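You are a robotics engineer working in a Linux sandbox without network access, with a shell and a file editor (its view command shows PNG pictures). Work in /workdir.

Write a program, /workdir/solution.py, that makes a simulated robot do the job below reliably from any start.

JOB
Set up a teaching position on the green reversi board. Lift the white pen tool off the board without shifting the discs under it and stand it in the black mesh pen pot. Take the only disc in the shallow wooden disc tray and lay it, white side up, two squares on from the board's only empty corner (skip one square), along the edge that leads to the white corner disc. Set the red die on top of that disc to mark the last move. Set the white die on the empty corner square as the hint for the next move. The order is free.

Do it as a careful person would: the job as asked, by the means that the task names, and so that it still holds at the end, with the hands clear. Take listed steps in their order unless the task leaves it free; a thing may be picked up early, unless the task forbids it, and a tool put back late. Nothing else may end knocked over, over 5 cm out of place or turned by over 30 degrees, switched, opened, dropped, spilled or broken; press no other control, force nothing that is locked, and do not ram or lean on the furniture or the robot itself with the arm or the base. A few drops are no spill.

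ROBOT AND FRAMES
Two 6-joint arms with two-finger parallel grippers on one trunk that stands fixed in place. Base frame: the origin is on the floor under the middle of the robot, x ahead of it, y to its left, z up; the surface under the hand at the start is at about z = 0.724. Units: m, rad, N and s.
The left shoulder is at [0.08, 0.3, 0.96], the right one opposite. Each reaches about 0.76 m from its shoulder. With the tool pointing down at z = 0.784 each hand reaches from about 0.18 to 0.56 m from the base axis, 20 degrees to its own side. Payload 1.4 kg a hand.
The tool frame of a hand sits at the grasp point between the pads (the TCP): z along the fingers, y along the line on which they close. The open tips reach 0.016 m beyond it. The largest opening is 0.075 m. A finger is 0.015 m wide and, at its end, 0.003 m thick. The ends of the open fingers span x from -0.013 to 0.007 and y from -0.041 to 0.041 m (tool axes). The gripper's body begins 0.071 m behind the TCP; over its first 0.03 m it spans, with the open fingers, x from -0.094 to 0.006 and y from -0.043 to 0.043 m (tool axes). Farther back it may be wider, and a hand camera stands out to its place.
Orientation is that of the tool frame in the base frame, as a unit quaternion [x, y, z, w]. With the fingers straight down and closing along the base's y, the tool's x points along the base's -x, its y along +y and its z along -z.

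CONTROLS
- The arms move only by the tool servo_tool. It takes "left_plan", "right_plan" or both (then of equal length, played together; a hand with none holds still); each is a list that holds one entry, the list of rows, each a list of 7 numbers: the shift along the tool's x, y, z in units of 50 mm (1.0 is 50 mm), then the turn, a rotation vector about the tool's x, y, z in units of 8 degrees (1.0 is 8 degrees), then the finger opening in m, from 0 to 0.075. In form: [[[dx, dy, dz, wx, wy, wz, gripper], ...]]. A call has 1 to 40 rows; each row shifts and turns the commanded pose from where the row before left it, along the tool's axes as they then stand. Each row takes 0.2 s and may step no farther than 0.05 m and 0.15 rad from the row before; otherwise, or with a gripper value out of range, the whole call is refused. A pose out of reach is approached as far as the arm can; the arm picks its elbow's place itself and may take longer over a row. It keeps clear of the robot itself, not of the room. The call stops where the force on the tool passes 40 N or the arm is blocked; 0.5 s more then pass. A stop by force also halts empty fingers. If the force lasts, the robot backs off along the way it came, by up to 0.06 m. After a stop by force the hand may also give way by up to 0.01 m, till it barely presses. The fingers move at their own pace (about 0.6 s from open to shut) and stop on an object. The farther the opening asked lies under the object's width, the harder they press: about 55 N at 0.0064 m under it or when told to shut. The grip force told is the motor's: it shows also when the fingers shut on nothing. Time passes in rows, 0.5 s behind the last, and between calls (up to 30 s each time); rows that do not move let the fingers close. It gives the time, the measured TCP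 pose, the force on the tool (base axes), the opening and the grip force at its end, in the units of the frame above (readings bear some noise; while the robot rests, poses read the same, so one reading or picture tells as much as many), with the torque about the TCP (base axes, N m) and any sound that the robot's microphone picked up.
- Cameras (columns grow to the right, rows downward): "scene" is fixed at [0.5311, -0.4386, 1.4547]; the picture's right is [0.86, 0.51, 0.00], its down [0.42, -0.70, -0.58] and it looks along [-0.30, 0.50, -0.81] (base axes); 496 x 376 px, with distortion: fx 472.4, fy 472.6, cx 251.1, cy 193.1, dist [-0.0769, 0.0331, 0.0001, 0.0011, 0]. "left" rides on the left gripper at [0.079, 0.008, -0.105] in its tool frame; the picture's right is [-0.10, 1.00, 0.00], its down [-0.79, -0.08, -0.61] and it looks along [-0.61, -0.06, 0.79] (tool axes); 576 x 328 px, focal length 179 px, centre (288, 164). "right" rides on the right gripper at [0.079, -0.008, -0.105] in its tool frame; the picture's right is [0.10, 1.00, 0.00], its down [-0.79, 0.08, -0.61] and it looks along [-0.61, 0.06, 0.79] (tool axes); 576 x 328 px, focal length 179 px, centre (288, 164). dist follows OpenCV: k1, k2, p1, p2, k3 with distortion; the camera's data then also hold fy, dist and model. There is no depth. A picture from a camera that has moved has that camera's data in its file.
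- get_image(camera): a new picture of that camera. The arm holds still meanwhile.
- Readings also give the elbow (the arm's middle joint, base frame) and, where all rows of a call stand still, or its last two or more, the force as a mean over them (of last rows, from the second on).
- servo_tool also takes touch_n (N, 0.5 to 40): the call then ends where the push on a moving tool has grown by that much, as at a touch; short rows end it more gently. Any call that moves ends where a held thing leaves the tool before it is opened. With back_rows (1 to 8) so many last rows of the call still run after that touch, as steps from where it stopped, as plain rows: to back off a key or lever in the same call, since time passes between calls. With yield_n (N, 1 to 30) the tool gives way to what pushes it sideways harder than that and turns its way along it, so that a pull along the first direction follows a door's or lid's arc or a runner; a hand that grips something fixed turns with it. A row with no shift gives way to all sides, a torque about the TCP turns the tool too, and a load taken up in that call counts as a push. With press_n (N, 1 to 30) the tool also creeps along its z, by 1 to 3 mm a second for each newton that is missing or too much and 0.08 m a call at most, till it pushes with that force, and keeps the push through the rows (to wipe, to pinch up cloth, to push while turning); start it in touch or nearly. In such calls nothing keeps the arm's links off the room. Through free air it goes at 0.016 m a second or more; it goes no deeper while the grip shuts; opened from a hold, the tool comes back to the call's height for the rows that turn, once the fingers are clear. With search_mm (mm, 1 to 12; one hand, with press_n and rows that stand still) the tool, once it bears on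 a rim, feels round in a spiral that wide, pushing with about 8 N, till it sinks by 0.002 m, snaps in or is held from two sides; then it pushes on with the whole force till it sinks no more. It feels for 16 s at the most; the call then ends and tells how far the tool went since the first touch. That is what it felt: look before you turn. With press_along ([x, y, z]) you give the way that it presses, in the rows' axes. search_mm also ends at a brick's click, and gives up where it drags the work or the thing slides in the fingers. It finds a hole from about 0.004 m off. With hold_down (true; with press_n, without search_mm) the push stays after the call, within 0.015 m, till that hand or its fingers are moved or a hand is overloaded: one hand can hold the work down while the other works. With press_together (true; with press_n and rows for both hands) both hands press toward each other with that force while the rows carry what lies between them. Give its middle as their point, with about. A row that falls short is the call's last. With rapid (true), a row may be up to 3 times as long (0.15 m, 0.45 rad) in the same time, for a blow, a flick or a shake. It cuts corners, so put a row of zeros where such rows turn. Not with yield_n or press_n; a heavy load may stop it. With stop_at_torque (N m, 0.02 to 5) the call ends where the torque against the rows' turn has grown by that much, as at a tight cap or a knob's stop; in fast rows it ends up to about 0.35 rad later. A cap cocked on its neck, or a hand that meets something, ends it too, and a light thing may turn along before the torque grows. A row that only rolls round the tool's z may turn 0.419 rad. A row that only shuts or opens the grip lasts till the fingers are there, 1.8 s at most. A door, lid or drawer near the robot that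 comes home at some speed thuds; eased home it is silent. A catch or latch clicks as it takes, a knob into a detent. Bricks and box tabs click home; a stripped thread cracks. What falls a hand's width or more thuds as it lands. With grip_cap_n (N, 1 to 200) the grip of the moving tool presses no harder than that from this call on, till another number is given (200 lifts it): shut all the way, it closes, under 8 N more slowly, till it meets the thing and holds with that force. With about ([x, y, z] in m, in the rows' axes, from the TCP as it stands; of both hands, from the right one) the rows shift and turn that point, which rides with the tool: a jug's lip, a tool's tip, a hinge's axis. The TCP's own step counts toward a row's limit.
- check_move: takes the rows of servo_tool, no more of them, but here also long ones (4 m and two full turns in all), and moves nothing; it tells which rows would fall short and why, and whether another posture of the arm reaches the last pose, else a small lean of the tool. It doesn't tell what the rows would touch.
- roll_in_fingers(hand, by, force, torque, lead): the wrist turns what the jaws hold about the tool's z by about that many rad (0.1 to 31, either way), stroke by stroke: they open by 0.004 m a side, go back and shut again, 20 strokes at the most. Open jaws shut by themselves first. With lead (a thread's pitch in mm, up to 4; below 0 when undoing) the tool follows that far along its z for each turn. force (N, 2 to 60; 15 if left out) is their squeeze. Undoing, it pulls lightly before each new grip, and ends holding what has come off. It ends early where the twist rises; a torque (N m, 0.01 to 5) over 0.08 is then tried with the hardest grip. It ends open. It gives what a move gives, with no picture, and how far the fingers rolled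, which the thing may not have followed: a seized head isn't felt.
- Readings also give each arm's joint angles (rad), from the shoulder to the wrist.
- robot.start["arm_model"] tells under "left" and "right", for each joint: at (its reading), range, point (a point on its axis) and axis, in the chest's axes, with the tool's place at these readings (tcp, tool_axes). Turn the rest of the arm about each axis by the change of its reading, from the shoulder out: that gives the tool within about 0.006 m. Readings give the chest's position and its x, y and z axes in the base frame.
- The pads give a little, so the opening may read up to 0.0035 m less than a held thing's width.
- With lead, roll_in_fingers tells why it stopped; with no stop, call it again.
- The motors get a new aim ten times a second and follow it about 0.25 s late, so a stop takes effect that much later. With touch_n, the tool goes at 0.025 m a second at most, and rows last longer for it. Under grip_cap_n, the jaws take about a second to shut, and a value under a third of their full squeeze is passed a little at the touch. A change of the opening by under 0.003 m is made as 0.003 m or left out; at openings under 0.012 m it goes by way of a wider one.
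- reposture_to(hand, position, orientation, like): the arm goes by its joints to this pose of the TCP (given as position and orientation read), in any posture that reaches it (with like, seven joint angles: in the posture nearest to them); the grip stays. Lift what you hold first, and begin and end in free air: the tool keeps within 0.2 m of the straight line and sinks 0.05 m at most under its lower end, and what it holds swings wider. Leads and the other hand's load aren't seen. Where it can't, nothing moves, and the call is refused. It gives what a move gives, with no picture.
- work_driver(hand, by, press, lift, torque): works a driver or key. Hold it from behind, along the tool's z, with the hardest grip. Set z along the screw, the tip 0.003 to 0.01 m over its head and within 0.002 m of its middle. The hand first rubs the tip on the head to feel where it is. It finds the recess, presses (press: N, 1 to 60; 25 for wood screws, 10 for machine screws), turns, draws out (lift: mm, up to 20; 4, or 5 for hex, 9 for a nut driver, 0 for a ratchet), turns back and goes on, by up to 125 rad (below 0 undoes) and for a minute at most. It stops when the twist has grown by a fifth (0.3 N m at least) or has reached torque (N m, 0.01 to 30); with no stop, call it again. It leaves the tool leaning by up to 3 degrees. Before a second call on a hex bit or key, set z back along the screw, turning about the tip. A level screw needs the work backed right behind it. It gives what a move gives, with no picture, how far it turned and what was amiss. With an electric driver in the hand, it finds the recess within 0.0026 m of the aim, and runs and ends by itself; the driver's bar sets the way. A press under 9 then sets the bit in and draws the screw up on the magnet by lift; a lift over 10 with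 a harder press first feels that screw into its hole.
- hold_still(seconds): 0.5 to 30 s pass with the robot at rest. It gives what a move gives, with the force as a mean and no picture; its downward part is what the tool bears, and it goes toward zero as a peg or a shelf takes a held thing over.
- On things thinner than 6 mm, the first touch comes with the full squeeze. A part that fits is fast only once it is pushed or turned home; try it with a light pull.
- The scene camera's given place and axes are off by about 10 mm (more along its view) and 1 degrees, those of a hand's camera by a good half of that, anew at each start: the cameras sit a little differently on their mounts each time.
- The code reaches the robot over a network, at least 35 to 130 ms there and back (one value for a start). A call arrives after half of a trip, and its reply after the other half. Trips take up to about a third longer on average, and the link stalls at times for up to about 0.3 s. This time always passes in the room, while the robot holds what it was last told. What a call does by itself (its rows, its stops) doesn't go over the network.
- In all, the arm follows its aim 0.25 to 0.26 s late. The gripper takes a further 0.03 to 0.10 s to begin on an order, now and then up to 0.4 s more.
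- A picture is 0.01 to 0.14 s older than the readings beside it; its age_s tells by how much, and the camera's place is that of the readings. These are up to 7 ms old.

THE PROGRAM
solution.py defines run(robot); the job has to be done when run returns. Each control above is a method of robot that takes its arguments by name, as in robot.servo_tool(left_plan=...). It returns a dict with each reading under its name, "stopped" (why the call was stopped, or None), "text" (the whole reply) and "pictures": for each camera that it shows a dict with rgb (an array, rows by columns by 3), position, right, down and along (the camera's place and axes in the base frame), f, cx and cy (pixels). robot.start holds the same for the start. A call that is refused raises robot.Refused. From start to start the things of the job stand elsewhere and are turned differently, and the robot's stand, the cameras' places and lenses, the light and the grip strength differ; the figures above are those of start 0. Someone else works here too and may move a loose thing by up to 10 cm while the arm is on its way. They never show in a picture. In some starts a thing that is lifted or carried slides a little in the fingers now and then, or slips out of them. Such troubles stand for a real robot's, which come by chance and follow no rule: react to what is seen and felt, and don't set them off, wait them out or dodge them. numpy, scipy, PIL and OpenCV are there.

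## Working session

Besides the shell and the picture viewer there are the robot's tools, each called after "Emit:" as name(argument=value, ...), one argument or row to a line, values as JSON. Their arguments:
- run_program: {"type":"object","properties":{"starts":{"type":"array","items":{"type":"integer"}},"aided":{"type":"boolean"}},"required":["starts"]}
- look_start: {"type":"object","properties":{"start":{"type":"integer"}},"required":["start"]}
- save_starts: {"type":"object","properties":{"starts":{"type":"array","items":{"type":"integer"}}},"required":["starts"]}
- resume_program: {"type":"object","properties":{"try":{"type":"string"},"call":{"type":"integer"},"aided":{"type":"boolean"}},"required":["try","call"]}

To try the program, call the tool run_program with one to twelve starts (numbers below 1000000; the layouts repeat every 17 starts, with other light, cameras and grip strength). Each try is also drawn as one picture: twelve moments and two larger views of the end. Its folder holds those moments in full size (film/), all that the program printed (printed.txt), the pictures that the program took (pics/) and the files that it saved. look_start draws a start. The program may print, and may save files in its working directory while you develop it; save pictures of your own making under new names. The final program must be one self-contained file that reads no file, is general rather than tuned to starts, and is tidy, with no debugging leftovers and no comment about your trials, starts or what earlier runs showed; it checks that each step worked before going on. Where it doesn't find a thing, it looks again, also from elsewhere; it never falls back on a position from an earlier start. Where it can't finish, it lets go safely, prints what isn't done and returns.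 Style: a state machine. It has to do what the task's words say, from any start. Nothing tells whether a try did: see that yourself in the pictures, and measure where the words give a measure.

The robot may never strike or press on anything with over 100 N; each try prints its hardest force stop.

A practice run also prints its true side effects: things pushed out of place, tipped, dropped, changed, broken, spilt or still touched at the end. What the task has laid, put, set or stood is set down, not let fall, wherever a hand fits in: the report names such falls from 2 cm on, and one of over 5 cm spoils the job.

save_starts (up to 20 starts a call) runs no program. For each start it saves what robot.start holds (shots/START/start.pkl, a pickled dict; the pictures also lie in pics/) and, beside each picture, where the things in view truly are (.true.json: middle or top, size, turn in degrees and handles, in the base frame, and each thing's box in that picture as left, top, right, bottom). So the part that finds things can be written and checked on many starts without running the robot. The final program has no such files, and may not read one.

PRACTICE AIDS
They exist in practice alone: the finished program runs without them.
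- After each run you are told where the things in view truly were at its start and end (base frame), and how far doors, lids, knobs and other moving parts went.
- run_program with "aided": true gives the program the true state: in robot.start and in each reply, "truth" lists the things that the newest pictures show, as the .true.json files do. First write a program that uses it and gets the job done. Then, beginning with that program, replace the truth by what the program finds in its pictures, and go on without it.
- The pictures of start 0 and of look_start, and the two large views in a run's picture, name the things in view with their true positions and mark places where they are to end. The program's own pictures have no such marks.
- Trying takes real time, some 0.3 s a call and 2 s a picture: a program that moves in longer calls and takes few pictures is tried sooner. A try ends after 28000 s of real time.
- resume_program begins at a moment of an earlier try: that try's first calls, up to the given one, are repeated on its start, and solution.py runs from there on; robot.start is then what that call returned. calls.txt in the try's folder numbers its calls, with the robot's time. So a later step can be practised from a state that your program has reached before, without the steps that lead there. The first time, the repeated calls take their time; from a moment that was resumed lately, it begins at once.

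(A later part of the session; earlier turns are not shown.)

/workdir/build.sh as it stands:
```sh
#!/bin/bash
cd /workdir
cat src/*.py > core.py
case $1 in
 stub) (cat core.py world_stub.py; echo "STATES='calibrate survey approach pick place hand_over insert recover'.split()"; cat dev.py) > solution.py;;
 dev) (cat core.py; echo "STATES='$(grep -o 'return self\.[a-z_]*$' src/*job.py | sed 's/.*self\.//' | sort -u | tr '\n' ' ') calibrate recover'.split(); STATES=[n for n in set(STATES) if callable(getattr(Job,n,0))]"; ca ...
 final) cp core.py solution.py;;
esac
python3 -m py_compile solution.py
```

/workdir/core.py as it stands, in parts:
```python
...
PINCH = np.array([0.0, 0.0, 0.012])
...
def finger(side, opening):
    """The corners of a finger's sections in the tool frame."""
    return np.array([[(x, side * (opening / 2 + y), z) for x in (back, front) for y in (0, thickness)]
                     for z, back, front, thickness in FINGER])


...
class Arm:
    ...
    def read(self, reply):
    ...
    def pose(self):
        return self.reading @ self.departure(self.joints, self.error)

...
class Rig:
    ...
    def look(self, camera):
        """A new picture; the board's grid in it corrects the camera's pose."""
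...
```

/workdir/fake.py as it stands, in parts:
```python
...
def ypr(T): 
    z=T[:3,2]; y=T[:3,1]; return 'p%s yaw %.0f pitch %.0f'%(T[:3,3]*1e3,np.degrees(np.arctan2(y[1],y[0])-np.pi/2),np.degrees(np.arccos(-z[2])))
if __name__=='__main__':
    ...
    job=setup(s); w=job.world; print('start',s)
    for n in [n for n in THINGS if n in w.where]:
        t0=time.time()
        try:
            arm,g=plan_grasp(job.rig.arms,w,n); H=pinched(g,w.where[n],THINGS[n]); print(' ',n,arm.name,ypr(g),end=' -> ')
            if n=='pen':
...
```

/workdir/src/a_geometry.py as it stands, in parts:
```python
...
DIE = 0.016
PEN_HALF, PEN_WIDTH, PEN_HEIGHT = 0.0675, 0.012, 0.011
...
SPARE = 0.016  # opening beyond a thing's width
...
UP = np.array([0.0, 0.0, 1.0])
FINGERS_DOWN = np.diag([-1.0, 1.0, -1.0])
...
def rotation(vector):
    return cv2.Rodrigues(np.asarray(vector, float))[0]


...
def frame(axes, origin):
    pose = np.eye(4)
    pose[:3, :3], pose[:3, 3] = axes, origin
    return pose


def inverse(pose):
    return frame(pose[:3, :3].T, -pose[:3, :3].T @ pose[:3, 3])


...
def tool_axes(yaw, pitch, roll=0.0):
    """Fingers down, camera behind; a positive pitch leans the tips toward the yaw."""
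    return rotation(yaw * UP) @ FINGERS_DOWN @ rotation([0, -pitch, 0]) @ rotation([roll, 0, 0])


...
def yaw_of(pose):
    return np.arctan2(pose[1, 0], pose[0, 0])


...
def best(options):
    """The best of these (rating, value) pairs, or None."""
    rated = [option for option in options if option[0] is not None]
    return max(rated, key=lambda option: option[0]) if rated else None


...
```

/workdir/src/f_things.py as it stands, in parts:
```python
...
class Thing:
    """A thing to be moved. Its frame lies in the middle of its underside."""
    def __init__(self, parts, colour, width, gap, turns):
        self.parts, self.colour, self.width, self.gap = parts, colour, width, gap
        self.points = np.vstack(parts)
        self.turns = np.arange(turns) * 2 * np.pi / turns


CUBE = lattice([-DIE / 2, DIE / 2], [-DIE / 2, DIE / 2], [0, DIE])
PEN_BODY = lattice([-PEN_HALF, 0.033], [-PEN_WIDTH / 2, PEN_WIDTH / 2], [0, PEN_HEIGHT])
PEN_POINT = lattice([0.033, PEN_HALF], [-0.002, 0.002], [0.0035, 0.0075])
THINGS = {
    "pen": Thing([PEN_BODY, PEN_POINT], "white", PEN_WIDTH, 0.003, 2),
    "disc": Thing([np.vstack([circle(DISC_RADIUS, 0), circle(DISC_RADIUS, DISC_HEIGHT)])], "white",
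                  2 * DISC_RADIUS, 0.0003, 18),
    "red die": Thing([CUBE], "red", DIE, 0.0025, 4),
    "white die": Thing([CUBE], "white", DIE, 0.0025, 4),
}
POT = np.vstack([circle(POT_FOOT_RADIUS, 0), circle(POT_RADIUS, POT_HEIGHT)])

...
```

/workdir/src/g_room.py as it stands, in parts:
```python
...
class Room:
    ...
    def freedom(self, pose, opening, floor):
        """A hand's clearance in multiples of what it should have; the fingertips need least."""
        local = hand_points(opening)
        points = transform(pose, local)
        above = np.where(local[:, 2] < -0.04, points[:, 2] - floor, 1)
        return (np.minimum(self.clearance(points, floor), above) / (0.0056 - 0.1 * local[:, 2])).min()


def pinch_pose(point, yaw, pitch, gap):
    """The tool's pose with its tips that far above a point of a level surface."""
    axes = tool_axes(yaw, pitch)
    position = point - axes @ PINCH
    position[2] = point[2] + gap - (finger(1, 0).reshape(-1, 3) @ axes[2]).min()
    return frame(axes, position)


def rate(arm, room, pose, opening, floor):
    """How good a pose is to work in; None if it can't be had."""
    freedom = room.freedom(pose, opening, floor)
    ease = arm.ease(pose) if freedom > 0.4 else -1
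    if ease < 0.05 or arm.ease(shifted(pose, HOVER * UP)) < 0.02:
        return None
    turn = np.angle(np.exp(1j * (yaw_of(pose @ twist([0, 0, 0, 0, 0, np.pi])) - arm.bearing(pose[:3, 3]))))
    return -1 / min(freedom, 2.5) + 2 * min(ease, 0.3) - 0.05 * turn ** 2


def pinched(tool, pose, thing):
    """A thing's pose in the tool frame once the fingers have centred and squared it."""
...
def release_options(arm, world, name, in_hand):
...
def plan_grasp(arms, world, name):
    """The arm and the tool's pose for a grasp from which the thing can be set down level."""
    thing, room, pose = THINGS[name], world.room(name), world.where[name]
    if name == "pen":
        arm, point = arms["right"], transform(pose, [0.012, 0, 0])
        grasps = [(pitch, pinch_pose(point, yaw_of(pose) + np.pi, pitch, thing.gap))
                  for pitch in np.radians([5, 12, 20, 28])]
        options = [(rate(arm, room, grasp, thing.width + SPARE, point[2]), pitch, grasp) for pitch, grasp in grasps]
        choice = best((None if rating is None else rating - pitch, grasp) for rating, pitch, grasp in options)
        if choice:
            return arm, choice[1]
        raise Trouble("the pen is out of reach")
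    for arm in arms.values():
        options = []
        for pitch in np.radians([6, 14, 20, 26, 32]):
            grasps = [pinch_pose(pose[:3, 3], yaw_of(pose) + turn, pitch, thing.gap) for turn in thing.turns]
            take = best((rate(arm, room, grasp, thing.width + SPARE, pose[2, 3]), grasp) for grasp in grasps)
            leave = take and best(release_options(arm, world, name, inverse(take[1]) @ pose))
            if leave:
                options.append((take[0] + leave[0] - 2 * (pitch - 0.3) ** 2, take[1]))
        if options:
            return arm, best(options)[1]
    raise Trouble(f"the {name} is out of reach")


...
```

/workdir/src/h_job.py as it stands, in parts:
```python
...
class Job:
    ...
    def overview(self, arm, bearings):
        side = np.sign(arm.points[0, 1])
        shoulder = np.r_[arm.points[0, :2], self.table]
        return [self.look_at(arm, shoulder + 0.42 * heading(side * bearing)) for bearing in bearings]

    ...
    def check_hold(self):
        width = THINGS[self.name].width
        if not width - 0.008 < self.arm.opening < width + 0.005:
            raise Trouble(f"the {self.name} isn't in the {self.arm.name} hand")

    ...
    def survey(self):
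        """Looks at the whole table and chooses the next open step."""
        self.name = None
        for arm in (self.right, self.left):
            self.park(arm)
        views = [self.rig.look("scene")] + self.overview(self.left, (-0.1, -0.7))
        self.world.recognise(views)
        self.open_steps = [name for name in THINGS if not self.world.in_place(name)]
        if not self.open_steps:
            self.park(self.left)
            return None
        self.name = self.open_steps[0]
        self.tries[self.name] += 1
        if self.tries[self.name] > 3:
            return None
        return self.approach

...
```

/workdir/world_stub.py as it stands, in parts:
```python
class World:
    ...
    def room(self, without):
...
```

```bash
cd /workdir && python3 - <<'E'
import re
p='src/f_things.py'; s=open(p).read()
s=s.replace('''    "pen": Thing([PEN_BODY, PEN_POINT], "white", PEN_WIDTH, 0.003, 2),
''','')
s=s.replace('''    "white die": Thing([CUBE], "white", DIE, 0.0025, 4),
''','''    "white die": Thing([CUBE], "white", DIE, 0.0025, 4),
    "pen": Thing([PEN_BODY, PEN_POINT], "white", PEN_WIDTH, 0.003, 2),
''')
open(p,'w').write(s)
p='src/g_room.py'; s=open(p).read()
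s=s.replace('''def pinch_pose(point, yaw, pitch, gap):
    """The tool's pose with its tips that far above a point of a level surface."""
    axes = tool_axes(yaw, pitch)
    position = point - axes @ PINCH
    position[2] = point[2] + gap - (finger(1, 0).reshape(-1, 3) @ axes[2]).min()
    return frame(axes, position)
''','''def pinch_pose(thing, point, axes):
    """The tool's pose with its open tips beside a thing that lies on this point."""
    fingers = np.vstack([finger(side, thing.width + SPARE)[:2] for side in (-1, 1)]).reshape(-1, 3)
    position = point - axes @ PINCH
    position[2] = point[2] + thing.gap - (fingers @ axes[2]).min()
    return frame(axes, position)
''')
s=s.replace('''pinch_pose(point, yaw_of(pose) + np.pi, pitch, thing.gap))''','''pinch_pose(thing, point, tool_axes(yaw_of(pose) + np.pi, pitch)))''')
s=s.replace('''        for pitch in np.radians([6, 14, 20, 26, 32]):
            grasps = [pinch_pose(pose[:3, 3], yaw_of(pose) + turn, pitch, thing.gap) for turn in thing.turns]
            take = best((rate(arm, room, grasp, thing.width + SPARE, pose[2, 3]), grasp) for grasp in grasps)
            leave = take and best(release_options(arm, world, name, inverse(take[1]) @ pose))
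            if leave:
                options.append((take[0] + leave[0] - 2 * (pitch - 0.3) ** 2, take[1]))
''','''        for pitch in np.radians([6, 14, 20, 26, 32, 38]):
            grasps = [(roll, pinch_pose(thing, pose[:3, 3], tool_axes(yaw_of(pose) + turn, pitch, roll)))
                      for turn in thing.turns for roll in thing.rolls]
            take = best((rate(arm, room, grasp, thing.width + SPARE, pose[2, 3], 2 * abs(roll)), grasp)
                        for roll, grasp in grasps)
            leave = take and best(release_options(arm, world, name, pinched(take[1], pose, thing)))
            if leave:
                options.append((take[0] + leave[0] - 2 * (pitch - 0.3) ** 2, take[1]))
''')
s=s.replace('def rate(arm, room, pose, opening, floor):','def rate(arm, room, pose, opening, floor, cost=0.0):')
s=s.replace("- 0.05 * turn ** 2","- 0.05 * turn ** 2 - cost")
open(p,'w').write(s)
p='src/f_things.py'; s=open(p).read()
s=s.replace('''        self.turns = np.arange(turns) * 2 * np.pi / turns
''','''        self.turns = np.arange(turns) * 2 * np.pi / turns
        self.rolls = np.radians([0, -8, 8, -16, 16, -24, 24] if turns == 4 else [0])
''')
open(p,'w').write(s)
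p='fake.py'; s=open(p).read()
s=s.replace("return 'p%s yaw %.0f pitch %.0f'%(T[:3,3]*1e3,","return 'roll %.0f p%s yaw %.0f pitch %.0f'%(np.degrees(np.arcsin(y[2])),T[:3,3]*1e3,")
s=s.replace("print(' ',n,arm.name,ypr(g),end=' -> ')","print(' ',n,arm.name,ypr(g),'free %.2f'%w.room(n).freedom(g,THINGS[n].width+SPARE,w.where[n][2,3]),end=' -> ')")
s=s.replace("for n in [n for n in THINGS if n in w.where]:","for n in [n for n in THINGS if n in w.where and n!='pen']:")
open(p,'w').write(s)
E
./build.sh stub && python3 fake.py $(seq 0 16)
```

```text
start 0
  disc left roll 0 p[337.1 200.5 746.4] yaw -10 pitch 14 free 3.90 -> roll 0 p[406.5   9.9 765.4] yaw -80 pitch 14 0.9s
  red die left roll 0 p[485.7 121.6 743.6] yaw -64 pitch 14 free 2.87 -> roll 0 p[404.8   8.9 773.9] yaw -40 pitch 14 1.1s
  white die left roll 0 p[422.3 241.9 743.5] yaw 54 pitch 32 free 1.47 -> roll 0 p[325.   13.  767.5] yaw -108 pitch 32 1.0s
start 1
  disc left roll 0 p[387.5 151.5 746.4] yaw -30 pitch 14 free 2.64 -> roll 0 p[456.5 -40.1 765.4] yaw -81 pitch 14 0.9s
  red die left roll 0 p[537.   59.7 743.8] yaw -10 pitch 20 free 3.46 -> roll 0 p[453.9 -40.3 774.1] yaw -41 pitch 20 1.2s
  white die left roll 0 p[555.9 115.2 743.7] yaw 67 pitch 26 free 1.38 -> roll 0 p[367.9 -44.1 767.7] yaw 12 pitch 26 0.9s
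start 2
  disc left roll 0 p[337.5 151.5 746.4] yaw -30 pitch 14 free 2.71 -> roll 0 p[406.7 -40.1 765.4] yaw -85 pitch 14 0.8s
  red die left roll 0 p[465.4 193.6 743.5] yaw 44 pitch 32 free 1.51 -> roll 0 p[402.5 -38.5 773.8] yaw -45 pitch 32 0.8s
  white die left roll 0 p[424.8 147.4 743.8] yaw 39 pitch 20 free 2.47 -> roll -0 p[324.6 -39.2 767.8] yaw -112 pitch 20 1.0s
start 3
  disc left roll 0 p[434.8 150.9 746.5] yaw -10 pitch 26 free 3.20 -> roll 0 p[505.9 -37.9 765.5] yaw -78 pitch 26 0.8s
  red die left roll 14 p[591.  193.2 747.7] yaw -19 pitch 30 free 1.52 -> roll 0 p[502.9 -39.9 778.2] yaw -37 pitch 26 0.7s
  white die left roll 0 p[534.3 144.3 743.8] yaw 25 pitch 20 free 3.12 -> roll 0 p[424.  -39.  767.8] yaw -103 pitch 20 1.1s
start 4
  disc left roll 0 p[437.1 200.5 746.4] yaw -10 pitch 14 free 3.97 -> roll 0 p[507.2   9.9 765.4] yaw -93 pitch 14 0.9s
  red die left roll 0 p[562.7  96.4 743.8] yaw -36 pitch 20 free 2.43 -> roll 0 p[503.6   9.3 774.1] yaw -33 pitch 20 1.3s
  white die left roll 0 p[547.4 150.  743.8] yaw -29 pitch 20 free 3.80 -> roll 0 p[419.2   5.5 767.8] yaw 21 pitch 20 1.2s
start 5
  disc left roll 0 p[434.8 150.9 746.5] yaw -10 pitch 26 free 3.20 -> roll 0 p[505.9 -37.9 765.5] yaw -78 pitch 26 0.8s
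  red die left roll 0 p[419.5  36.  743.7] yaw -73 pitch 26 free 2.40 -> roll 0 p[502.8 -39.8 774. ] yaw -38 pitch 26 1.1s
  white die left roll 0 p[518.3 154.  743.6] yaw 20 pitch 14 free 2.49 -> roll 0 p[423.7 -40.2 767.6] yaw -103 pitch 14 1.0s
start 6
  disc left roll 0 p[337.5 151.5 746.4] yaw -30 pitch 14 free 2.71 -> roll 0 p[406.7 -40.1 765.4] yaw -85 pitch 14 0.7s
  red die left roll 0 p[439.2 160.5 743.8] yaw 21 pitch 20 free 2.61 -> roll 0 p[404.1 -40.1 774.1] yaw -45 pitch 20 0.8s
  white die left roll 0 p[480.8 133.2 743.7] yaw 9 pitch 26 free 1.81 -> roll 0 p[325.  -38.1 767.7] yaw -113 pitch 26 0.8s
start 7
  disc left roll 0 p[386.  100.7 746.6] yaw -10 pitch 20 free 3.49 -> roll 0 p[456.6 -88.9 765.6] yaw -85 pitch 20 0.7s
  red die left roll 8 p[380.9  -2.9 746. ] yaw -64 pitch 21 free 1.61 -> roll 0 p[454.1 -90.1 776.4] yaw -45 pitch 20 1.1s
  white die left roll 0 p[478.1 -12.9 743.7] yaw -102 pitch 26 free 2.88 -> roll 0 p[368.4 -95.5 767.7] yaw 29 pitch 26 1.2s
start 8
  disc left roll 0 p[387.5 151.5 746.4] yaw -30 pitch 14 free 2.64 -> roll 0 p[456.5 -40.1 765.4] yaw -81 pitch 14 0.8s
  red die left roll 0 p[557.2  61.7 743.8] yaw -64 pitch 20 free 2.25 -> roll 0 p[453.9 -40.3 774.1] yaw -41 pitch 20 1.0s
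  white die left roll 14 p[505.9 201.3 747.2] yaw 23 pitch 35 free 2.12 -> roll 0 p[366.9 -44.4 771.5] yaw 12 pitch 32 0.5s
start 9
  disc left roll 0 p[337.5 151.5 746.4] yaw -30 pitch 14 free 2.71 -> roll 0 p[406.7 -40.1 765.4] yaw -85 pitch 14 0.7s
  red die left roll 0 p[485.9  48.3 743.8] yaw -4 pitch 20 free 2.84 -> roll 0 p[404.1 -40.1 774.1] yaw -45 pitch 20 1.0s
  white die left roll 0 p[420.9  55.7 743.8] yaw -42 pitch 20 free 3.45 -> roll 0 p[324.6 -39.2 767.8] yaw -113 pitch 20 1.2s
start 10
  disc left roll 0 p[387.5 151.5 746.4] yaw -30 pitch 14 free 2.64 -> roll 0 p[456.5 -40.1 765.4] yaw -81 pitch 14 0.8s
  red die left roll 0 p[519.  181.  743.8] yaw -14 pitch 20 free 1.28 -> roll 0 p[453.9 -40.3 774.1] yaw -41 pitch 20 0.9s
  white die left roll 14 p[506.5 214.7 747.2] yaw 30 pitch 35 free 1.37 -> roll 0 p[366.9 -44.4 771.5] yaw 12 pitch 32 0.5s
start 11
  disc left roll 0 p[337.5 151.5 746.4] yaw -30 pitch 14 free 2.71 -> roll 0 p[406.7 -40.1 765.4] yaw -85 pitch 14 0.7s
  red die left roll 0 p[455.9 185.4 743.8] yaw 8 pitch 20 free 1.60 -> roll 0 p[404.1 -40.1 774.1] yaw -45 pitch 20 0.7s
  white die left roll 0 p[490.4  34.  743.7] yaw -72 pitch 26 free 2.00 -> roll 0 p[325.  -38.1 767.7] yaw -113 pitch 26 0.9s
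start 12
  disc left roll 0 p[434.8 150.9 746.5] yaw -10 pitch 26 free 3.20 -> roll 0 p[505.9 -37.9 765.5] yaw -78 pitch 26 0.8s
  red die left roll 0 p[573.1 155.1 743.7] yaw 21 pitch 26 free 1.90 -> roll 0 p[502.8 -39.8 774. ] yaw -38 pitch 26 1.0s
  white die left roll 0 p[528.4  37.1 743.7] yaw -105 pitch 26 free 2.42 -> roll 0 p[424.2 -37.9 767.7] yaw -103 pitch 26 1.2s
start 13
  disc left roll 0 p[433.7 101.1 746.3] yaw -10 pitch 32 free 2.78 -> roll 0 p[506.  -86.7 765.3] yaw -81 pitch 32 0.8s
  red die left roll 7 p[566.9  89.1 745.9] yaw -36 pitch 27 free 2.53 -> roll 0 p[503.1 -89.5 776.2] yaw -41 pitch 26 1.2s
  white die left roll 0 p[520.2 151.1 743.7] yaw 70 pitch 26 free 1.32 -> roll 0 p[424.6 -88.  767.7] yaw -107 pitch 26 0.9s
start 14
  disc left roll 0 p[387.5 151.5 746.4] yaw -30 pitch 14 free 2.64 -> roll 0 p[456.5 -40.1 765.4] yaw -81 pitch 14 0.8s
  red die left roll 6 p[494.5 204.9 745. ] yaw 35 pitch 39 free 1.58 -> roll 0 p[451.4 -38.2 775.3] yaw -41 pitch 38 0.7s
  white die left roll 0 p[545.7 176.8 743.5] yaw -7 pitch 32 free 1.38 -> roll 0 p[366.8 -44.4 767.5] yaw 12 pitch 32 0.7s
start 15
  disc left roll 0 p[388.8 200.2 745.9] yaw -10 pitch 6 free 3.41 -> roll 0 p[457.1   8.2 764.9] yaw -96 pitch 6 0.8s
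  red die left roll 0 p[530.5 116.2 743.8] yaw -52 pitch 20 free 3.38 -> roll 0 p[453.7   9.4 774.1] yaw -36 pitch 20 1.1s
  white die left roll 0 p[498.1 242.  743.5] yaw 52 pitch 32 free 1.41 -> roll -0 p[366.9   5.2 767.5] yaw 17 pitch 32 0.8s
start 16
  disc left roll 0 p[386.  100.7 746.6] yaw -10 pitch 20 free 3.49 -> roll 0 p[456.6 -88.9 765.6] yaw -85 pitch 20 0.8s
  red die left roll 0 p[547.6  83.1 743.5] yaw -1 pitch 32 free 1.70 -> roll 0 p[452.5 -88.5 773.8] yaw -45 pitch 32 0.9s
  white die left roll 0 p[508.1 -12.2 743.7] yaw -20 pitch 26 free 1.95 -> roll -0 p[368.4 -95.5 767.7] yaw 29 pitch 26 1.2s
```

```bash
cd /workdir && python3 - <<'E'
p='src/a_geometry.py'; s=open(p).read()
s=s.replace("return rotation(yaw * UP) @ FINGERS_DOWN @ rotation([0, -pitch, 0]) @ rotation([roll, 0, 0])","return rotation(yaw * UP) @ FINGERS_DOWN @ rotation([roll, 0, 0]) @ rotation([0, -pitch, 0])")
open(p,'w').write(s)
p='src/h_job.py'; s=open(p).read()
s=s.replace("views = [self.rig.look(\"scene\")] + self.overview(self.left, (-0.1, -0.7))","views = [self.rig.look(\"scene\")] + self.overview(self.left, (-0.1, -0.7)) if self.tries['disc'] else [self.rig.look('scene')] + self.overview(self.left, (0.3, -0.1, -0.45, -0.8))")
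s=s.replace("width + 0.005:","width + 0.007:")
open(p,'w').write(s)
E
./build.sh stub && python3 fake.py 3 7 8 10 13 14 15
```

```text
start 3
  disc left roll 0 p[434.8 150.9 746.5] yaw -10 pitch 26 free 3.20 -> roll 0 p[505.9 -37.9 765.5] yaw -78 pitch 26 0.9s
  red die left roll -8 p[592.9 188.9 745.9] yaw 64 pitch 33 free 1.24 -> roll -0 p[502.  -39.1 776.2] yaw -38 pitch 32 0.7s
  white die left roll 0 p[534.3 144.3 743.8] yaw 25 pitch 20 free 3.12 -> roll 0 p[424.  -39.  767.8] yaw -103 pitch 20 1.0s
start 7
  disc left roll 0 p[386.  100.7 746.6] yaw -10 pitch 20 free 3.49 -> roll 0 p[456.6 -88.9 765.6] yaw -85 pitch 20 0.8s
  red die left roll 8 p[381.   -2.8 746.1] yaw -67 pitch 21 free 1.66 -> roll 0 p[454.1 -90.1 776.5] yaw -45 pitch 20 1.2s
  white die left roll 0 p[478.1 -12.9 743.7] yaw -102 pitch 26 free 2.88 -> roll 0 p[368.4 -95.5 767.7] yaw 29 pitch 26 1.3s
start 8
  disc left roll 0 p[387.5 151.5 746.4] yaw -30 pitch 14 free 2.64 -> roll 0 p[456.5 -40.1 765.4] yaw -81 pitch 14 0.8s
  red die left roll 0 p[557.2  61.7 743.8] yaw -64 pitch 20 free 2.25 -> roll 0 p[453.9 -40.3 774.1] yaw -41 pitch 20 1.1s
  white die left roll 16 p[505.5 201.7 747.8] yaw 14 pitch 35 free 2.36 -> roll 0 p[366.8 -44.4 772. ] yaw 13 pitch 32 0.6s
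start 10
  disc left roll 0 p[387.5 151.5 746.4] yaw -30 pitch 14 free 2.64 -> roll 0 p[456.5 -40.1 765.4] yaw -81 pitch 14 0.8s
  red die left roll 0 p[519.  181.  743.8] yaw -14 pitch 20 free 1.28 -> roll 0 p[453.9 -40.3 774.1] yaw -41 pitch 20 0.8s
  white die left roll 16 p[506.1 215.1 747.8] yaw 21 pitch 35 free 1.45 -> roll 0 p[366.8 -44.4 772. ] yaw 13 pitch 32 0.5s
start 13
  disc left roll 0 p[433.7 101.1 746.3] yaw -10 pitch 32 free 2.78 -> roll 0 p[506.  -86.7 765.3] yaw -81 pitch 32 0.8s
  red die left roll 0 p[568.   90.4 743.7] yaw -40 pitch 26 free 1.38 -> roll 0 p[503.  -89.5 774. ] yaw -41 pitch 26 1.2s
  white die left roll 0 p[520.2 151.1 743.7] yaw 70 pitch 26 free 1.32 -> roll 0 p[424.6 -88.  767.7] yaw -107 pitch 26 0.9s
start 14
  disc left roll 0 p[387.5 151.5 746.4] yaw -30 pitch 14 free 2.64 -> roll 0 p[456.5 -40.1 765.4] yaw -81 pitch 14 0.8s
  red die left roll 8 p[495.2 205.6 745.9] yaw 30 pitch 33 free 1.42 -> roll 0 p[452.2 -38.8 776.2] yaw -41 pitch 32 0.7s
  white die left roll 0 p[545.7 176.8 743.5] yaw -7 pitch 32 free 1.38 -> roll 0 p[366.8 -44.4 767.5] yaw 12 pitch 32 0.6s
start 15
  disc left roll 0 p[388.8 200.2 745.9] yaw -10 pitch 6 free 3.41 -> roll 0 p[457.1   8.2 764.9] yaw -96 pitch 6 0.8s
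  red die left roll 0 p[530.5 116.2 743.8] yaw -52 pitch 20 free 3.38 -> roll 0 p[453.7   9.4 774.1] yaw -36 pitch 20 1.0s
  white die left roll 0 p[498.1 242.  743.5] yaw 52 pitch 32 free 1.41 -> roll -0 p[366.9   5.2 767.5] yaw 17 pitch 32 0.7s
```

Emit:
run_program(
  starts=[1,3,7,10,13,14],
  aided=true,
)

```text
start 1: the program ran to its end; ended at 294 s after 183 calls; force stops 0; side effects: none; picture: runs/009_start1/film.png
truly, at the start (base frame, m): pen tool middle [0.419, -0.211, 0.76], turned -90.0 degrees; pen pot top [0.48, 0.29, 0.728], turned -90.0 degrees; reversi disc middle [0.39, 0.15, 0.733], turned -90.0 degrees; board square a six top [0.457, -0.043, 0.748], turned -90.0 degrees; dice middle [0.541, 0.059, 0.732], turned -10.0 degrees; dice middle [0.558, 0.12, 0.732], turned -113.0 degrees; board square a eight top [0.373, -0.043, 0.748], turned -90.0 degrees; reversi disc middle [0.372, -0.129, 0.751], turned 78.0 degrees; disc tray middle [0.39, 0.15, 0.733], turned -90.0 degrees; reversi disc middle [0.415, -0.083, 0.751], turned 179.0 degrees; reversi disc middle [0.371, -0.168, 0.751], turned -171.0 degrees; reversi disc middle [0.413, -0.126, 0.751], turned -70.0 degrees; reversi disc middle [0.414, -0.17, 0.751], turned 41.0 degrees; reversi disc middle [0.374, -0.21, 0.751], turned -60.0 degrees; reversi disc middle [0.457, -0.126, 0.751], turned 142.0 degrees; pencil middle [0.497, 0.29, 0.801], turned -90.0 degrees
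truly, at the end (base frame, m): pen tool middle [0.477, 0.293, 0.785], turned -31.0 degrees; pen pot top [0.48, 0.29, 0.728], turned -90.0 degrees; reversi disc middle [0.456, -0.044, 0.751], turned -140.0 degrees; board square a six top [0.457, -0.043, 0.748], turned -90.0 degrees; dice middle [0.457, -0.046, 0.762], turned -40.0 degrees; dice middle [0.373, -0.043, 0.756], turned -137.0 degrees; board square a eight top [0.373, -0.043, 0.748], turned -90.0 degrees; reversi disc middle [0.375, -0.339, 0.751], turned 88.0 degrees; reversi disc middle [0.374, -0.294, 0.751], turned 51.0 degrees; reversi disc middle [0.416, -0.339, 0.751], turned -77.0 degrees; reversi disc middle [0.371, -0.253, 0.751], turned -23.0 degrees; reversi disc middle [0.415, -0.297, 0.751], turned 14.0 degrees; reversi disc middle [0.374, -0.21, 0.751], turned -60.0 degrees; reversi disc middle [0.417, -0.251, 0.751], turned -134.0 degrees; reversi disc middle [0.46, -0.337, 0.751], turned -114.0 degrees; pencil middle [0.495, 0.301, 0.802], turned -98.0 degrees
Trouble: a move was refused (0.0751 is not a number from 0 to 0.075).
The position is set up.

start 3: the program ran to its end; ended at 310 s after 180 calls; force stops 0; side effects: none; picture: runs/009_start3/film.png
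truly, at the start (base frame, m): pen tool middle [0.469, -0.211, 0.76], turned -90.0 degrees; pen pot top [0.53, 0.29, 0.728], turned -90.0 degrees; reversi disc middle [0.44, 0.15, 0.733], turned -90.0 degrees; board square a six top [0.507, -0.043, 0.748], turned -90.0 degrees; dice middle [0.597, 0.194, 0.732], turned -26.0 degrees; dice middle [0.538, 0.146, 0.732], turned 115.0 degrees; board square a eight top [0.423, -0.043, 0.748], turned -90.0 degrees; pencil middle [0.547, 0.29, 0.801], turned -90.0 degrees; disc tray middle [0.44, 0.15, 0.733], turned -90.0 degrees; pen pot middle [0.53, 0.29, 0.773], turned -90.0 degrees; reversi disc middle [0.422, -0.129, 0.751], turned 78.0 degrees; reversi disc middle [0.421, -0.168, 0.751], turned -171.0 degrees; hand gel cap middle [0.658, 0.17, 0.805], turned -70.0 degrees; reversi disc middle [0.465, -0.083, 0.751], turned 179.0 degrees; reversi disc middle [0.463, -0.127, 0.751], turned -70.0 degrees; reversi disc middle [0.424, -0.21, 0.751], turned -60.0 degrees
truly, at the end (base frame, m): pen tool middle [0.528, 0.292, 0.788], turned 32.0 degrees; pen pot top [0.53, 0.29, 0.728], turned -90.0 degrees; reversi disc middle [0.506, -0.043, 0.751], turned -159.0 degrees; board square a six top [0.507, -0.043, 0.748], turned -90.0 degrees; dice middle [0.509, -0.047, 0.762], turned -129.0 degrees; dice middle [0.424, -0.042, 0.756], turned 105.0 degrees; board square a eight top [0.423, -0.043, 0.748], turned -90.0 degrees; reversi disc middle [0.425, -0.339, 0.751], turned 88.0 degrees; reversi disc middle [0.423, -0.294, 0.751], turned 51.0 degrees; reversi disc middle [0.421, -0.253, 0.751], turned -23.0 degrees; reversi disc middle [0.466, -0.34, 0.751], turned -77.0 degrees; reversi disc middle [0.465,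 -0.297, 0.751], turned 14.0 degrees; reversi disc middle [0.424, -0.211, 0.751], turned -60.0 degrees; reversi disc middle [0.467, -0.251, 0.751], turned -134.0 degrees; reversi disc middle [0.51, -0.337, 0.751], turned -114.0 degrees; pencil middle [0.546, 0.284, 0.801], turned -89.0 degrees
The position is set up.

start 7: the program ran to its end; ended at 296 s after 175 calls; force stops 0; side effects: none; picture: runs/009_start7/film.png
truly, at the start (base frame, m): pen tool middle [0.419, -0.261, 0.76], turned -90.0 degrees; pen pot top [0.48, 0.24, 0.728], turned -90.0 degrees; reversi disc middle [0.39, 0.1, 0.733], turned -90.0 degrees; board square a six top [0.457, -0.093, 0.748], turned -90.0 degrees; dice middle [0.384, -0.006, 0.732], turned -67.0 degrees; dice middle [0.477, -0.018, 0.732], turned -12.0 degrees; board square a eight top [0.373, -0.093, 0.748], turned -90.0 degrees; reversi disc middle [0.372, -0.179, 0.751], turned 78.0 degrees; reversi disc middle [0.415, -0.133, 0.751], turned 179.0 degrees; reversi disc middle [0.413, -0.177, 0.751], turned -70.0 degrees; reversi disc middle [0.371, -0.218, 0.751], turned -171.0 degrees; reversi disc middle [0.414, -0.22, 0.751], turned 41.0 degrees; reversi disc middle [0.457, -0.176, 0.751], turned 142.0 degrees; reversi disc middle [0.374, -0.26, 0.751], turned -60.0 degrees; reversi disc middle [0.461, -0.218, 0.751], turned -144.0 degrees; reversi disc middle [0.415, -0.259, 0.751], turned 115.0 degrees
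truly, at the end (base frame, m): pen tool middle [0.476, 0.242, 0.785], turned -37.0 degrees; pen pot top [0.48, 0.24, 0.728], turned -90.0 degrees; reversi disc middle [0.457, -0.094, 0.751], turned -166.0 degrees; board square a six top [0.457, -0.093, 0.748], turned -90.0 degrees; dice middle [0.457, -0.093, 0.762], turned -47.0 degrees; dice middle [0.371, -0.095, 0.756], turned 116.0 degrees; board square a eight top [0.373, -0.093, 0.748], turned -90.0 degrees; reversi disc middle [0.375, -0.389, 0.751], turned 88.0 degrees; reversi disc middle [0.373, -0.344, 0.751], turned 51.0 degrees; reversi disc middle [0.371, -0.303, 0.751], turned -23.0 degrees; reversi disc middle [0.416, -0.39, 0.751], turned -77.0 degrees; reversi disc middle [0.415, -0.347, 0.751], turned 14.0 degrees; reversi disc middle [0.374, -0.26, 0.751], turned -60.0 degrees; reversi disc middle [0.417, -0.301, 0.751], turned -134.0 degrees; reversi disc middle [0.46, -0.387, 0.751], turned -114.0 degrees; reversi disc middle [0.457, -0.345, 0.751], turned -97.0 degrees
The position is set up.

start 10: the program ran to its end; ended at 283 s after 172 calls; force stops 0; side effects: none; picture: runs/009_start10/film.png
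truly, at the start (base frame, m): pen tool middle [0.419, -0.211, 0.76], turned -90.0 degrees; pen pot top [0.48, 0.29, 0.728], turned -90.0 degrees; reversi disc middle [0.39, 0.15, 0.733], turned -90.0 degrees; board square a six top [0.457, -0.043, 0.748], turned -90.0 degrees; dice middle [0.523, 0.18, 0.732], turned -104.0 degrees; dice middle [0.511, 0.22, 0.732], turned -159.0 degrees; board square a eight top [0.373, -0.043, 0.748], turned -90.0 degrees; pencil middle [0.497, 0.29, 0.801], turned -90.0 degrees; disc tray middle [0.39, 0.15, 0.733], turned -90.0 degrees; pen pot middle [0.48, 0.29, 0.773], turned -90.0 degrees; reversi disc middle [0.375, -0.339, 0.751], turned 88.0 degrees; reversi disc middle [0.416, -0.34, 0.751], turned -77.0 degrees; reversi disc middle [0.373, -0.294, 0.751], turned 51.0 degrees; reversi disc middle [0.415, -0.297, 0.751], turned 14.0 degrees; reversi disc middle [0.371, -0.253, 0.751], turned -23.0 degrees; reversi disc middle [0.46, -0.337, 0.751], turned -114.0 degrees
truly, at the end (base frame, m): pen tool middle [0.475, 0.291, 0.785], turned -43.0 degrees; pen pot top [0.48, 0.29, 0.728], turned -90.0 degrees; reversi disc middle [0.455, -0.042, 0.751], turned -140.0 degrees; board square a six top [0.457, -0.043, 0.748], turned -90.0 degrees; dice middle [0.455, -0.042, 0.762], turned -131.0 degrees; dice middle [0.375, -0.043, 0.756], turned -166.0 degrees; board square a eight top [0.373, -0.043, 0.748], turned -90.0 degrees; reversi disc middle [0.375, -0.339, 0.751], turned 88.0 degrees; reversi disc middle [0.373, -0.294, 0.751], turned 51.0 degrees; reversi disc middle [0.416, -0.34, 0.751], turned -77.0 degrees; reversi disc middle [0.371, -0.253, 0.751], turned -23.0 degrees; reversi disc middle [0.415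, -0.297, 0.751], turned 14.0 degrees; reversi disc middle [0.46, -0.337, 0.751], turned -114.0 degrees; reversi disc middle [0.417, -0.251, 0.751], turned -134.0 degrees; reversi disc middle [0.374, -0.21, 0.751], turned -60.0 degrees; pencil middle [0.496, 0.294, 0.801], turned -88.0 degrees
The position is set up.

start 13: the program ran to its end; ended at 151 s after 86 calls; force stops 0; side effects: none; picture: runs/009_start13/film.png
truly, at the start (base frame, m): pen tool middle [0.469, -0.261, 0.76], turned -90.0 degrees; pen pot top [0.53, 0.24, 0.728], turned -90.0 degrees; reversi disc middle [0.44, 0.1, 0.733], turned -90.0 degrees; board square a six top [0.507, -0.093, 0.748], turned -90.0 degrees; dice middle [0.572, 0.087, 0.732], turned 50.0 degrees; dice middle [0.522, 0.156, 0.732], turned -110.0 degrees; board square a eight top [0.423, -0.093, 0.748], turned -90.0 degrees; disc tray middle [0.44, 0.1, 0.733], turned -90.0 degrees; reversi disc middle [0.425, -0.389, 0.751], turned 88.0 degrees; pencil middle [0.547, 0.24, 0.801], turned -90.0 degrees; reversi disc middle [0.466, -0.39, 0.751], turned -77.0 degrees; pen pot middle [0.53, 0.24, 0.773], turned -90.0 degrees; reversi disc middle [0.423, -0.344, 0.751], turned 51.0 degrees; reversi disc middle [0.465, -0.347, 0.751], turned 14.0 degrees; reversi disc middle [0.51, -0.387, 0.751], turned -114.0 degrees; reversi disc middle [0.421, -0.303, 0.751], turned -23.0 degrees
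truly, at the end (base frame, m): pen tool middle [0.469, -0.261, 0.76], turned -90.0 degrees; pen pot top [0.53, 0.24, 0.728], turned -90.0 degrees; reversi disc middle [0.44, 0.1, 0.733], turned -90.0 degrees; board square a six top [0.507, -0.093, 0.748], turned -90.0 degrees; dice middle [0.572, 0.087, 0.732], turned 50.0 degrees; dice middle [0.522, 0.156, 0.732], turned -110.0 degrees; board square a eight top [0.423, -0.093, 0.748], turned -90.0 degrees; reversi disc middle [0.424, -0.26, 0.751], turned -60.0 degrees; reversi disc middle [0.421, -0.218, 0.751], turned -171.0 degrees; reversi disc middle [0.421, -0.303, 0.751], turned -23.0 degrees; reversi disc middle [0.465, -0.259, 0.751], turned 115.0 degrees; reversi disc middle [0.464, -0.22, 0.751], turned 41.0 degrees; reversi disc middle [0.467, -0.301, 0.751], turned -134.0 degrees; reversi disc middle [0.422, -0.179, 0.751], turned 78.0 degrees; reversi disc middle [0.423, -0.344, 0.751], turned 51.0 degrees; reversi disc middle [0.463, -0.177, 0.751], turned -70.0 degrees
Trouble: the right arm can't reach.
Trouble: the right arm can't reach.
Trouble: the right arm can't reach.
Trouble: the right arm can't reach.
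Trouble: the right arm can't reach.
Trouble: the left arm can't reach.
Trouble: the right arm can't reach.
Trouble: the right arm can't reach.
Trouble: the right arm can't reach.
Trouble: the right arm can't reach.
Trouble: the right arm can't reach.
Trouble: the right arm can't reach.
Not done: disc, red die, white die, pen.

start 14: the program ran to its end; ended at 341 s after 200 calls; force stops 0; side effects: none; picture: runs/009_start14/film.png
truly, at the start (base frame, m): pen tool middle [0.419, -0.211, 0.76], turned -90.0 degrees; pen pot top [0.48, 0.29, 0.728], turned -90.0 degrees; reversi disc middle [0.39, 0.15, 0.733], turned -90.0 degrees; board square a six top [0.457, -0.043, 0.748], turned -90.0 degrees; dice middle [0.5, 0.21, 0.732], turned 30.0 degrees; dice middle [0.552, 0.176, 0.732], turned -7.0 degrees; board square a eight top [0.373, -0.043, 0.748], turned -90.0 degrees; reversi disc middle [0.372, -0.129, 0.751], turned 78.0 degrees; reversi disc middle [0.371, -0.168, 0.751], turned -171.0 degrees; reversi disc middle [0.415, -0.083, 0.751], turned 179.0 degrees; reversi disc middle [0.413, -0.126, 0.751], turned -70.0 degrees; disc tray middle [0.39, 0.15, 0.733], turned -90.0 degrees; pencil middle [0.497, 0.29, 0.801], turned -90.0 degrees; reversi disc middle [0.414, -0.17, 0.751], turned 41.0 degrees; reversi disc middle [0.374, -0.21, 0.751], turned -60.0 degrees; pen pot middle [0.48, 0.29, 0.773], turned -90.0 degrees
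truly, at the end (base frame, m): pen tool middle [0.478, 0.293, 0.788], turned 36.0 degrees; pen pot top [0.48, 0.29, 0.728], turned -90.0 degrees; reversi disc middle [0.455, -0.042, 0.751], turned -141.0 degrees; board square a six top [0.459, -0.043, 0.748], turned -90.0 degrees; dice middle [0.455, -0.044, 0.762], turned -42.0 degrees; dice middle [0.373, -0.042, 0.756], turned -109.0 degrees; board square a eight top [0.375, -0.042, 0.748], turned -90.0 degrees; reversi disc middle [0.376, -0.338, 0.751], turned 88.0 degrees; reversi disc middle [0.374, -0.293, 0.751], turned 51.0 degrees; reversi disc middle [0.417, -0.339, 0.751], turned -77.0 degrees; reversi disc middle [0.416, -0.296, 0.751], turned 14.0 degrees; reversi disc middle [0.372, -0.253, 0.751], turned -23.0 degrees; pencil middle [0.497, 0.287, 0.801], turned -90.0 degrees; reversi disc middle [0.46, -0.336, 0.751], turned -114.0 degrees; reversi disc middle [0.418, -0.251, 0.751], turned -134.0 degrees; pen pot middle [0.48, 0.29, 0.773], turned -90.0 degrees
truly, parts that move: tablet volume plus key slides from 0 (shut) to 1 (open) mm: -0 at the start, -0 to -0 on the way, -0 at the end; tablet power key slides from 0 (shut) to 1 (open) mm: -0 at the start, -0 to -0 on the way, -0 at the end; tablet volume minus key slides from 0 (shut) to 1 (open) mm: -0 at the start, -0 to -0 on the way, -0 at the end
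Trouble: the right hand's camera can't be calibrated.
The position is set up.
```

```bash
cd /workdir && head -70 runs/009_start13/trace.txt; echo ......; grep -v "text" runs/009_start14/trace.txt | head -75
```

```text
== calibrate None cpu 0
   [1] t4 left 13 rows to [260.8 385.7 986. ] err [-2.3  0.8  2.1] F [ 0.  -0.5 -1.9] open 74.9
   [2] t7 right 11 rows to [ 263.3 -386.6  984.9] err [ 0.9 -0.1  1. ] F [ 2.5 -1.3  1.8] open 74.9
   [3] look scene fit False
   [4] t10 right 10 rows to [ 424.  -261.   941.1] err [-1.6 -0.8 -3. ] F [-1.6  0.4 -1.2] open 74.9
   [5] look right fit True s2
Trouble: the right arm can't reach.
== recover None cpu 1
== calibrate None cpu 1
   [8] t16 right 10 rows to [ 264.6 -383.9  982.3] err [1.1 0.3 2.6] F [2.3 0.8 2.2] open 74.9
   [9] look scene fit True
   [10] t20 right 10 rows to [ 422.7 -263.   939.6] err [-3.3 -0.3 -4.6] F [-4.  -1.7 -0.4] open 74.9
   [11] look right fit True s0
Trouble: the right arm can't reach.
== recover None cpu 2
== calibrate None cpu 2
   [14] t25 right 10 rows to [ 266.7 -383.8  984.7] err [3.3 0.4 4.9] F [ 2.2 -0.6  0.8] open 74.9
   [15] look scene fit True
   [16] t28 right 9 rows to [ 425.  -262.4  941.2] err [-1.   0.3 -2.9] F [-4.2 -1.3 -0.4] open 74.9
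   [17] look right fit True s0
Trouble: the right arm can't reach.
== recover None cpu 3
== calibrate None cpu 3
   [20] t33 right 10 rows to [ 264.6 -385.5  982.8] err [ 1.1 -1.2  3.1] F [1.5 0.3 0.9] open 74.9
   [21] look scene fit True
   [22] t37 right 10 rows to [ 422.7 -261.6  940.5] err [-3.3  1.  -3.7] F [-3.4 -0.9 -1.2] open 74.9
   [23] look right fit True s0
Trouble: the right arm can't reach.
== recover None cpu 4
== calibrate None cpu 4
   [26] t42 right 9 rows to [ 267.3 -384.8  982.6] err [ 3.6 -0.6  2.7] F [3.  0.2 1.3] open 74.9
   [27] look scene fit True
   [28] t46 right 9 rows to [ 421.5 -262.2  941.8] err [-4.5  0.5 -2.3] F [-3.5 -1.3 -1.9] open 74.9
   [29] look right fit True s1
Trouble: the right arm can't reach.
== recover None cpu 4
== calibrate None cpu 4
   [32] t50 right 9 rows to [ 266.1 -385.5  982.8] err [ 2.8 -1.4  3. ] F [2.6 1.1 1.4] open 74.9
   [33] look scene fit True
   [34] t54 right 10 rows to [ 423.9 -260.8  940.3] err [-2.1  1.9 -3.9] F [-2.8 -0.7 -0.4] open 74.9
   [35] look right fit True s0
   [36] t59 right 16 rows to [ 469.8 -203.1  915.7] err [ 1.2 -0.2  1.8] F [-2.7 -1.2  0. ] open 74.9
   [37] look right fit True s2
   [38] t65 right 26 rows to [ 462.1 -341.8  913.8] err [0.9 0.1 0.3] F [-0.8  1.3  1.1] open 74.9
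   [39] look right fit True s2
   [40] t72 right 27 rows to [ 418.8 -246.3  842.9] err [ 1.8 -1.9 -0.7] F [-0.4  0.3  1.5] open 74.9
   [41] look right fit True s2
   [42] t77 right 19 rows to [ 284.8 -581.2  946.9] err [-1.   0.9 -2.9] F [-2.   2.6 -1.6] open 74.9
   [43] look right fit True s2
   [44] t80 right 10 rows to [ 265.6 -385.8  982.8] err [3.3 0.7 3.2] F [ 1.7 -1.1  0.6] open 74.9
   [45] t85 left 19 rows to [440.8 -79.4 941. ] err [ 2.  -1.5 -3.5] F [-4.6  5.3 -2.8] open 74.9
   [46] look left fit True s1
   [47] t89 left 12 rows to [ 425.  -124.5  912.4] err [-0.2 -1.3 -1.7] F [ 4.1 -5.3  1.5] open 74.9
   [48] look left fit True s4
   [49] t95 left 23 rows to [484.4 -69.6 912.2] err [-1.   1.4 -1.5] F [ 5.7 -5.   1.2] open 74.9
   [50] look left fit True s1
Trouble: the left arm can't reach.
== recover None cpu 7
== calibrate None cpu 7
   [53] t103 left 22 rows to [261.4 384.4 979.3] err [-1.4 -1.1 -0.5] F [-1.9 -1.5 -1.7] open 74.9
   [54] look scene fit True
   [55] t106 right 10 rows to [ 419.9 -261.6  941.6] err [-5.8 -0.9 -2.6] F [-3.8 -1.1 -1.3] open 74.9
   [56] look right fit True s0
Trouble: the right arm can't reach.
== recover None cpu 8
== calibrate None cpu 8
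   [59] t112 right 10 rows to [ 265.  -384.1  984.3] err [1.6 0.5 4.3] F [ 1.3 -0.1 -0.8] open 74.9
   [60] look scene fit True
   [61] t115 right 10 rows to [ 425.  -263.1  939.4] err [-0.9 -1.3 -4.8] F [-3.  -1.1 -1.1] open 74.9
   [62] look right fit True s1
......
== calibrate None cpu 0
   [1] t3 left 9 rows to [262.1 384.8 984.1] err [-0.9  0.1  0.3] F [-0.5 -0.9 -2.1] open 74.9
   [2] t7 right 15 rows to [ 262.7 -386.6  981.5] err [-0.5 -1.6 -2.4] F [-3.6  1.  -1.7] open 74.9
   [3] look scene fit False
   [4] t10 right 9 rows to [ 336.6 -226.8  949.7] err [-2.2  1.9  0.1] F [-3.  -0.8 -2. ] open 74.9
   [5] look right fit True s1
   [6] t15 right 15 rows to [ 392.7 -174.1  920.9] err [2.2 0.4 1.9] F [-1.  -1.7  0.6] open 74.9
   [7] look right fit True s1
   [8] t21 right 26 rows to [ 385.4 -302.8  918.8] err [-0.2 -0.3 -0.1] F [0.3 0.6 2. ] open 74.9
   [9] look right fit True s1
   [10] t28 right 28 rows to [ 326.6 -211.   848.6] err [-0.4  1.2 -0.6] F [-0.2  0.3  1.5] open 74.9
   [11] look right fit True s1
   [12] t34 right 21 rows to [ 286.2 -581.6  953.5] err [ 0.2  0.3 -1.9] F [-2.  4. -2.] open 74.9
   [13] look right fit True s9
   [14] t36 right 7 rows to [ 377.5 -473.7  954.4] err [ 1.6  1.4 -0.7] F [-4.4  2.9 -1.6] open 74.9
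   [15] look right fit True s5
   [16] t39 right 9 rows to [ 419.  -300.1  954.4] err [-2.1  0.3 -0.6] F [-4.4  0.3 -1.9] open 74.9
   [17] look right fit True s4
   [18] t43 right 11 rows to [ 337.2 -532.8  956.2] err [-0.2 -1.7  0.6] F [ 0.1 -0.1  0.4] open 74.9
   [19] look right fit True s4
   [20] t45 right 7 rows to [ 222.2 -620.9  954.6] err [-1.9  0.8 -0.4] F [-1.6  3.7 -1.4] open 74.9
   [21] look right fit False
   [22] t49 right 13 rows to [ 411.2 -389.5  955.5] err [ 1.9  2.5 -0.1] F [-4.5  1.7 -2.2] open 74.9
   [23] look right fit True s11
Trouble: the right hand's camera can't be calibrated.
== recover None cpu 3
== calibrate None cpu 3
   [26] t54 right 8 rows to [ 264.  -386.4  989.7] err [ 0.7 -1.3  4.6] F [ 3.5 -0.6  0.9] open 74.9
   [27] look scene fit True
   [28] t57 right 9 rows to [ 335.8 -229.1  944.3] err [-3.1 -0.  -5.5] F [-1.5 -0.7  0.6] open 74.9
   [29] look right fit True s1
   [30] t62 right 16 rows to [ 392.6 -174.   922.2] err [2.  0.5 2.8] F [0.4 0.7 1.7] open 74.9
   [31] look right fit True s0
   [32] t68 right 26 rows to [ 384.6 -303.4  918.8] err [-0.9 -1.  -0.3] F [-0.3  0.4  1.7] open 74.9
   [33] look right fit True s2
   [34] t75 right 27 rows to [ 328.1 -210.9  848.7] err [ 0.9  1.1 -0.3] F [-0.4  0.8  1. ] open 74.9
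   [35] look right fit True s2
   [36] t80 right 21 rows to [ 284.9 -581.4  953.6] err [-0.9  0.6 -1.8] F [-1.8  3.3 -0.3] open 74.9
   [37] look right fit True s9
   [38] t83 right 7 rows to [ 377.3 -473.1  955. ] err [ 1.2  2.  -0.2] F [-4.3  2.2 -1.4] open 74.9
   [39] look right fit True s5
   [40] t86 right 9 rows to [ 420.  -300.9  954.1] err [-1.3 -0.3 -0.9] F [-4.   0.9 -1.6] open 74.9
   [41] look right fit True s1
   [42] t89 right 11 rows to [ 336.3 -531.7  956.1] err [-1.5 -0.8  0.4] F [-3.8  3.  -2.2] open 74.9
   [43] look right fit True s6
   [44] t92 right 8 rows to [ 263.6 -384.9  988.4] err [1.6 2.  3.4] F [ 2.8 -1.7  1.6] open 74.9
   [45] t97 left 20 rows to [390.3 -55.2 949.6] err [-0.2 -0.6 -0.2] F [ 2.3 -1.3  3.6] open 74.9
   [46] look left fit True s5
   [47] t100 left 11 rows to [382.  -62.  915.8] err [-0.2 -0.7 -3. ] F [ 5.  -5.6  0.4] open 74.9
   [48] look left fit True s1
   [49] t107 left 23 rows to [401.9  -5.8 920.4] err [0.  0.3 1.3] F [ 2.5 -1.5  0.6] open 74.9
   [50] look left fit True s2
   [51] t112 left 21 rows to [372.2 -63.3 849.9] err [ 0.8 -1.3  0.1] F [ 0.2 -0.3  2.3] open 74.9
   [52] look left fit True s1
   [53] t119 left 27 rows to [286.1 579.5 951.6] err [-0.  -2.2 -3. ] F [-2.2 -3.  -0.3] open 74.9
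   [54] look left fit False
   [55] t122 left 9 rows to [263.3 387.7 988.3] err [1.2 0.7 2.9] F [2.  1.9 1.2] open 74.9
== survey None cpu 6
   [56] look scene fit True
   [57] t124 left 7 rows to [400.5 407.1 953.2] err [-4.4  0.9 -2. ] F [-4.6 -0.8 -1.3] open 74.9
   [58] look left fit False
   [59] t127 left 7 rows to [420.  263.2 954.6] err [ 0.5 -1.  -0.7] F [-6.7  1.2 -1.9] open 74.9
   [60] look left fit True s2
   [61] t129 left 6 rows to [386.1 141.9 955.9] err [ 0.6 -0.9  0.6] F [-4.4  2.2 -1.7] open 74.9
   [62] look left fit True s4
   [63] t132 left 7 rows to [313.5  41.9 956.4] err [1.4 1.  1.2] F [-3.5  3.3 -1.1] open 74.9
   [64] look left fit True s1
== approach disc cpu 6
   [65] t136 left 10 rows to [370.6 156.9 788.9] err [-0.1 -0.   1. ] F [-0.3 -0.5  2. ] open 74.9
   [67] look left fit False true in tool [ 9.3  2.1 52.1] tilt 0
== pick disc cpu 8
   [68] t140 left 2 rows to [371.5 158.1 769.6] err [ 0.  -0.6  1.8] F [-0.2 -0.2  2.4] open 50.2
   [69] look left fit False true in tool [ 5.8  0.3 34.7] tilt 0
   [70] t142 left 2 rows to [371.1 159.5 754.9] err [-0.3  1.2 -1.6] F [ 0.1 -0.3  1.6] open 50.2
   [71] t143 left 1 rows to [372.8 159.4 751. ] err [ 0.7 -0.6  0.2] F [-0.4 -0.3  1.7] open 50.2
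```

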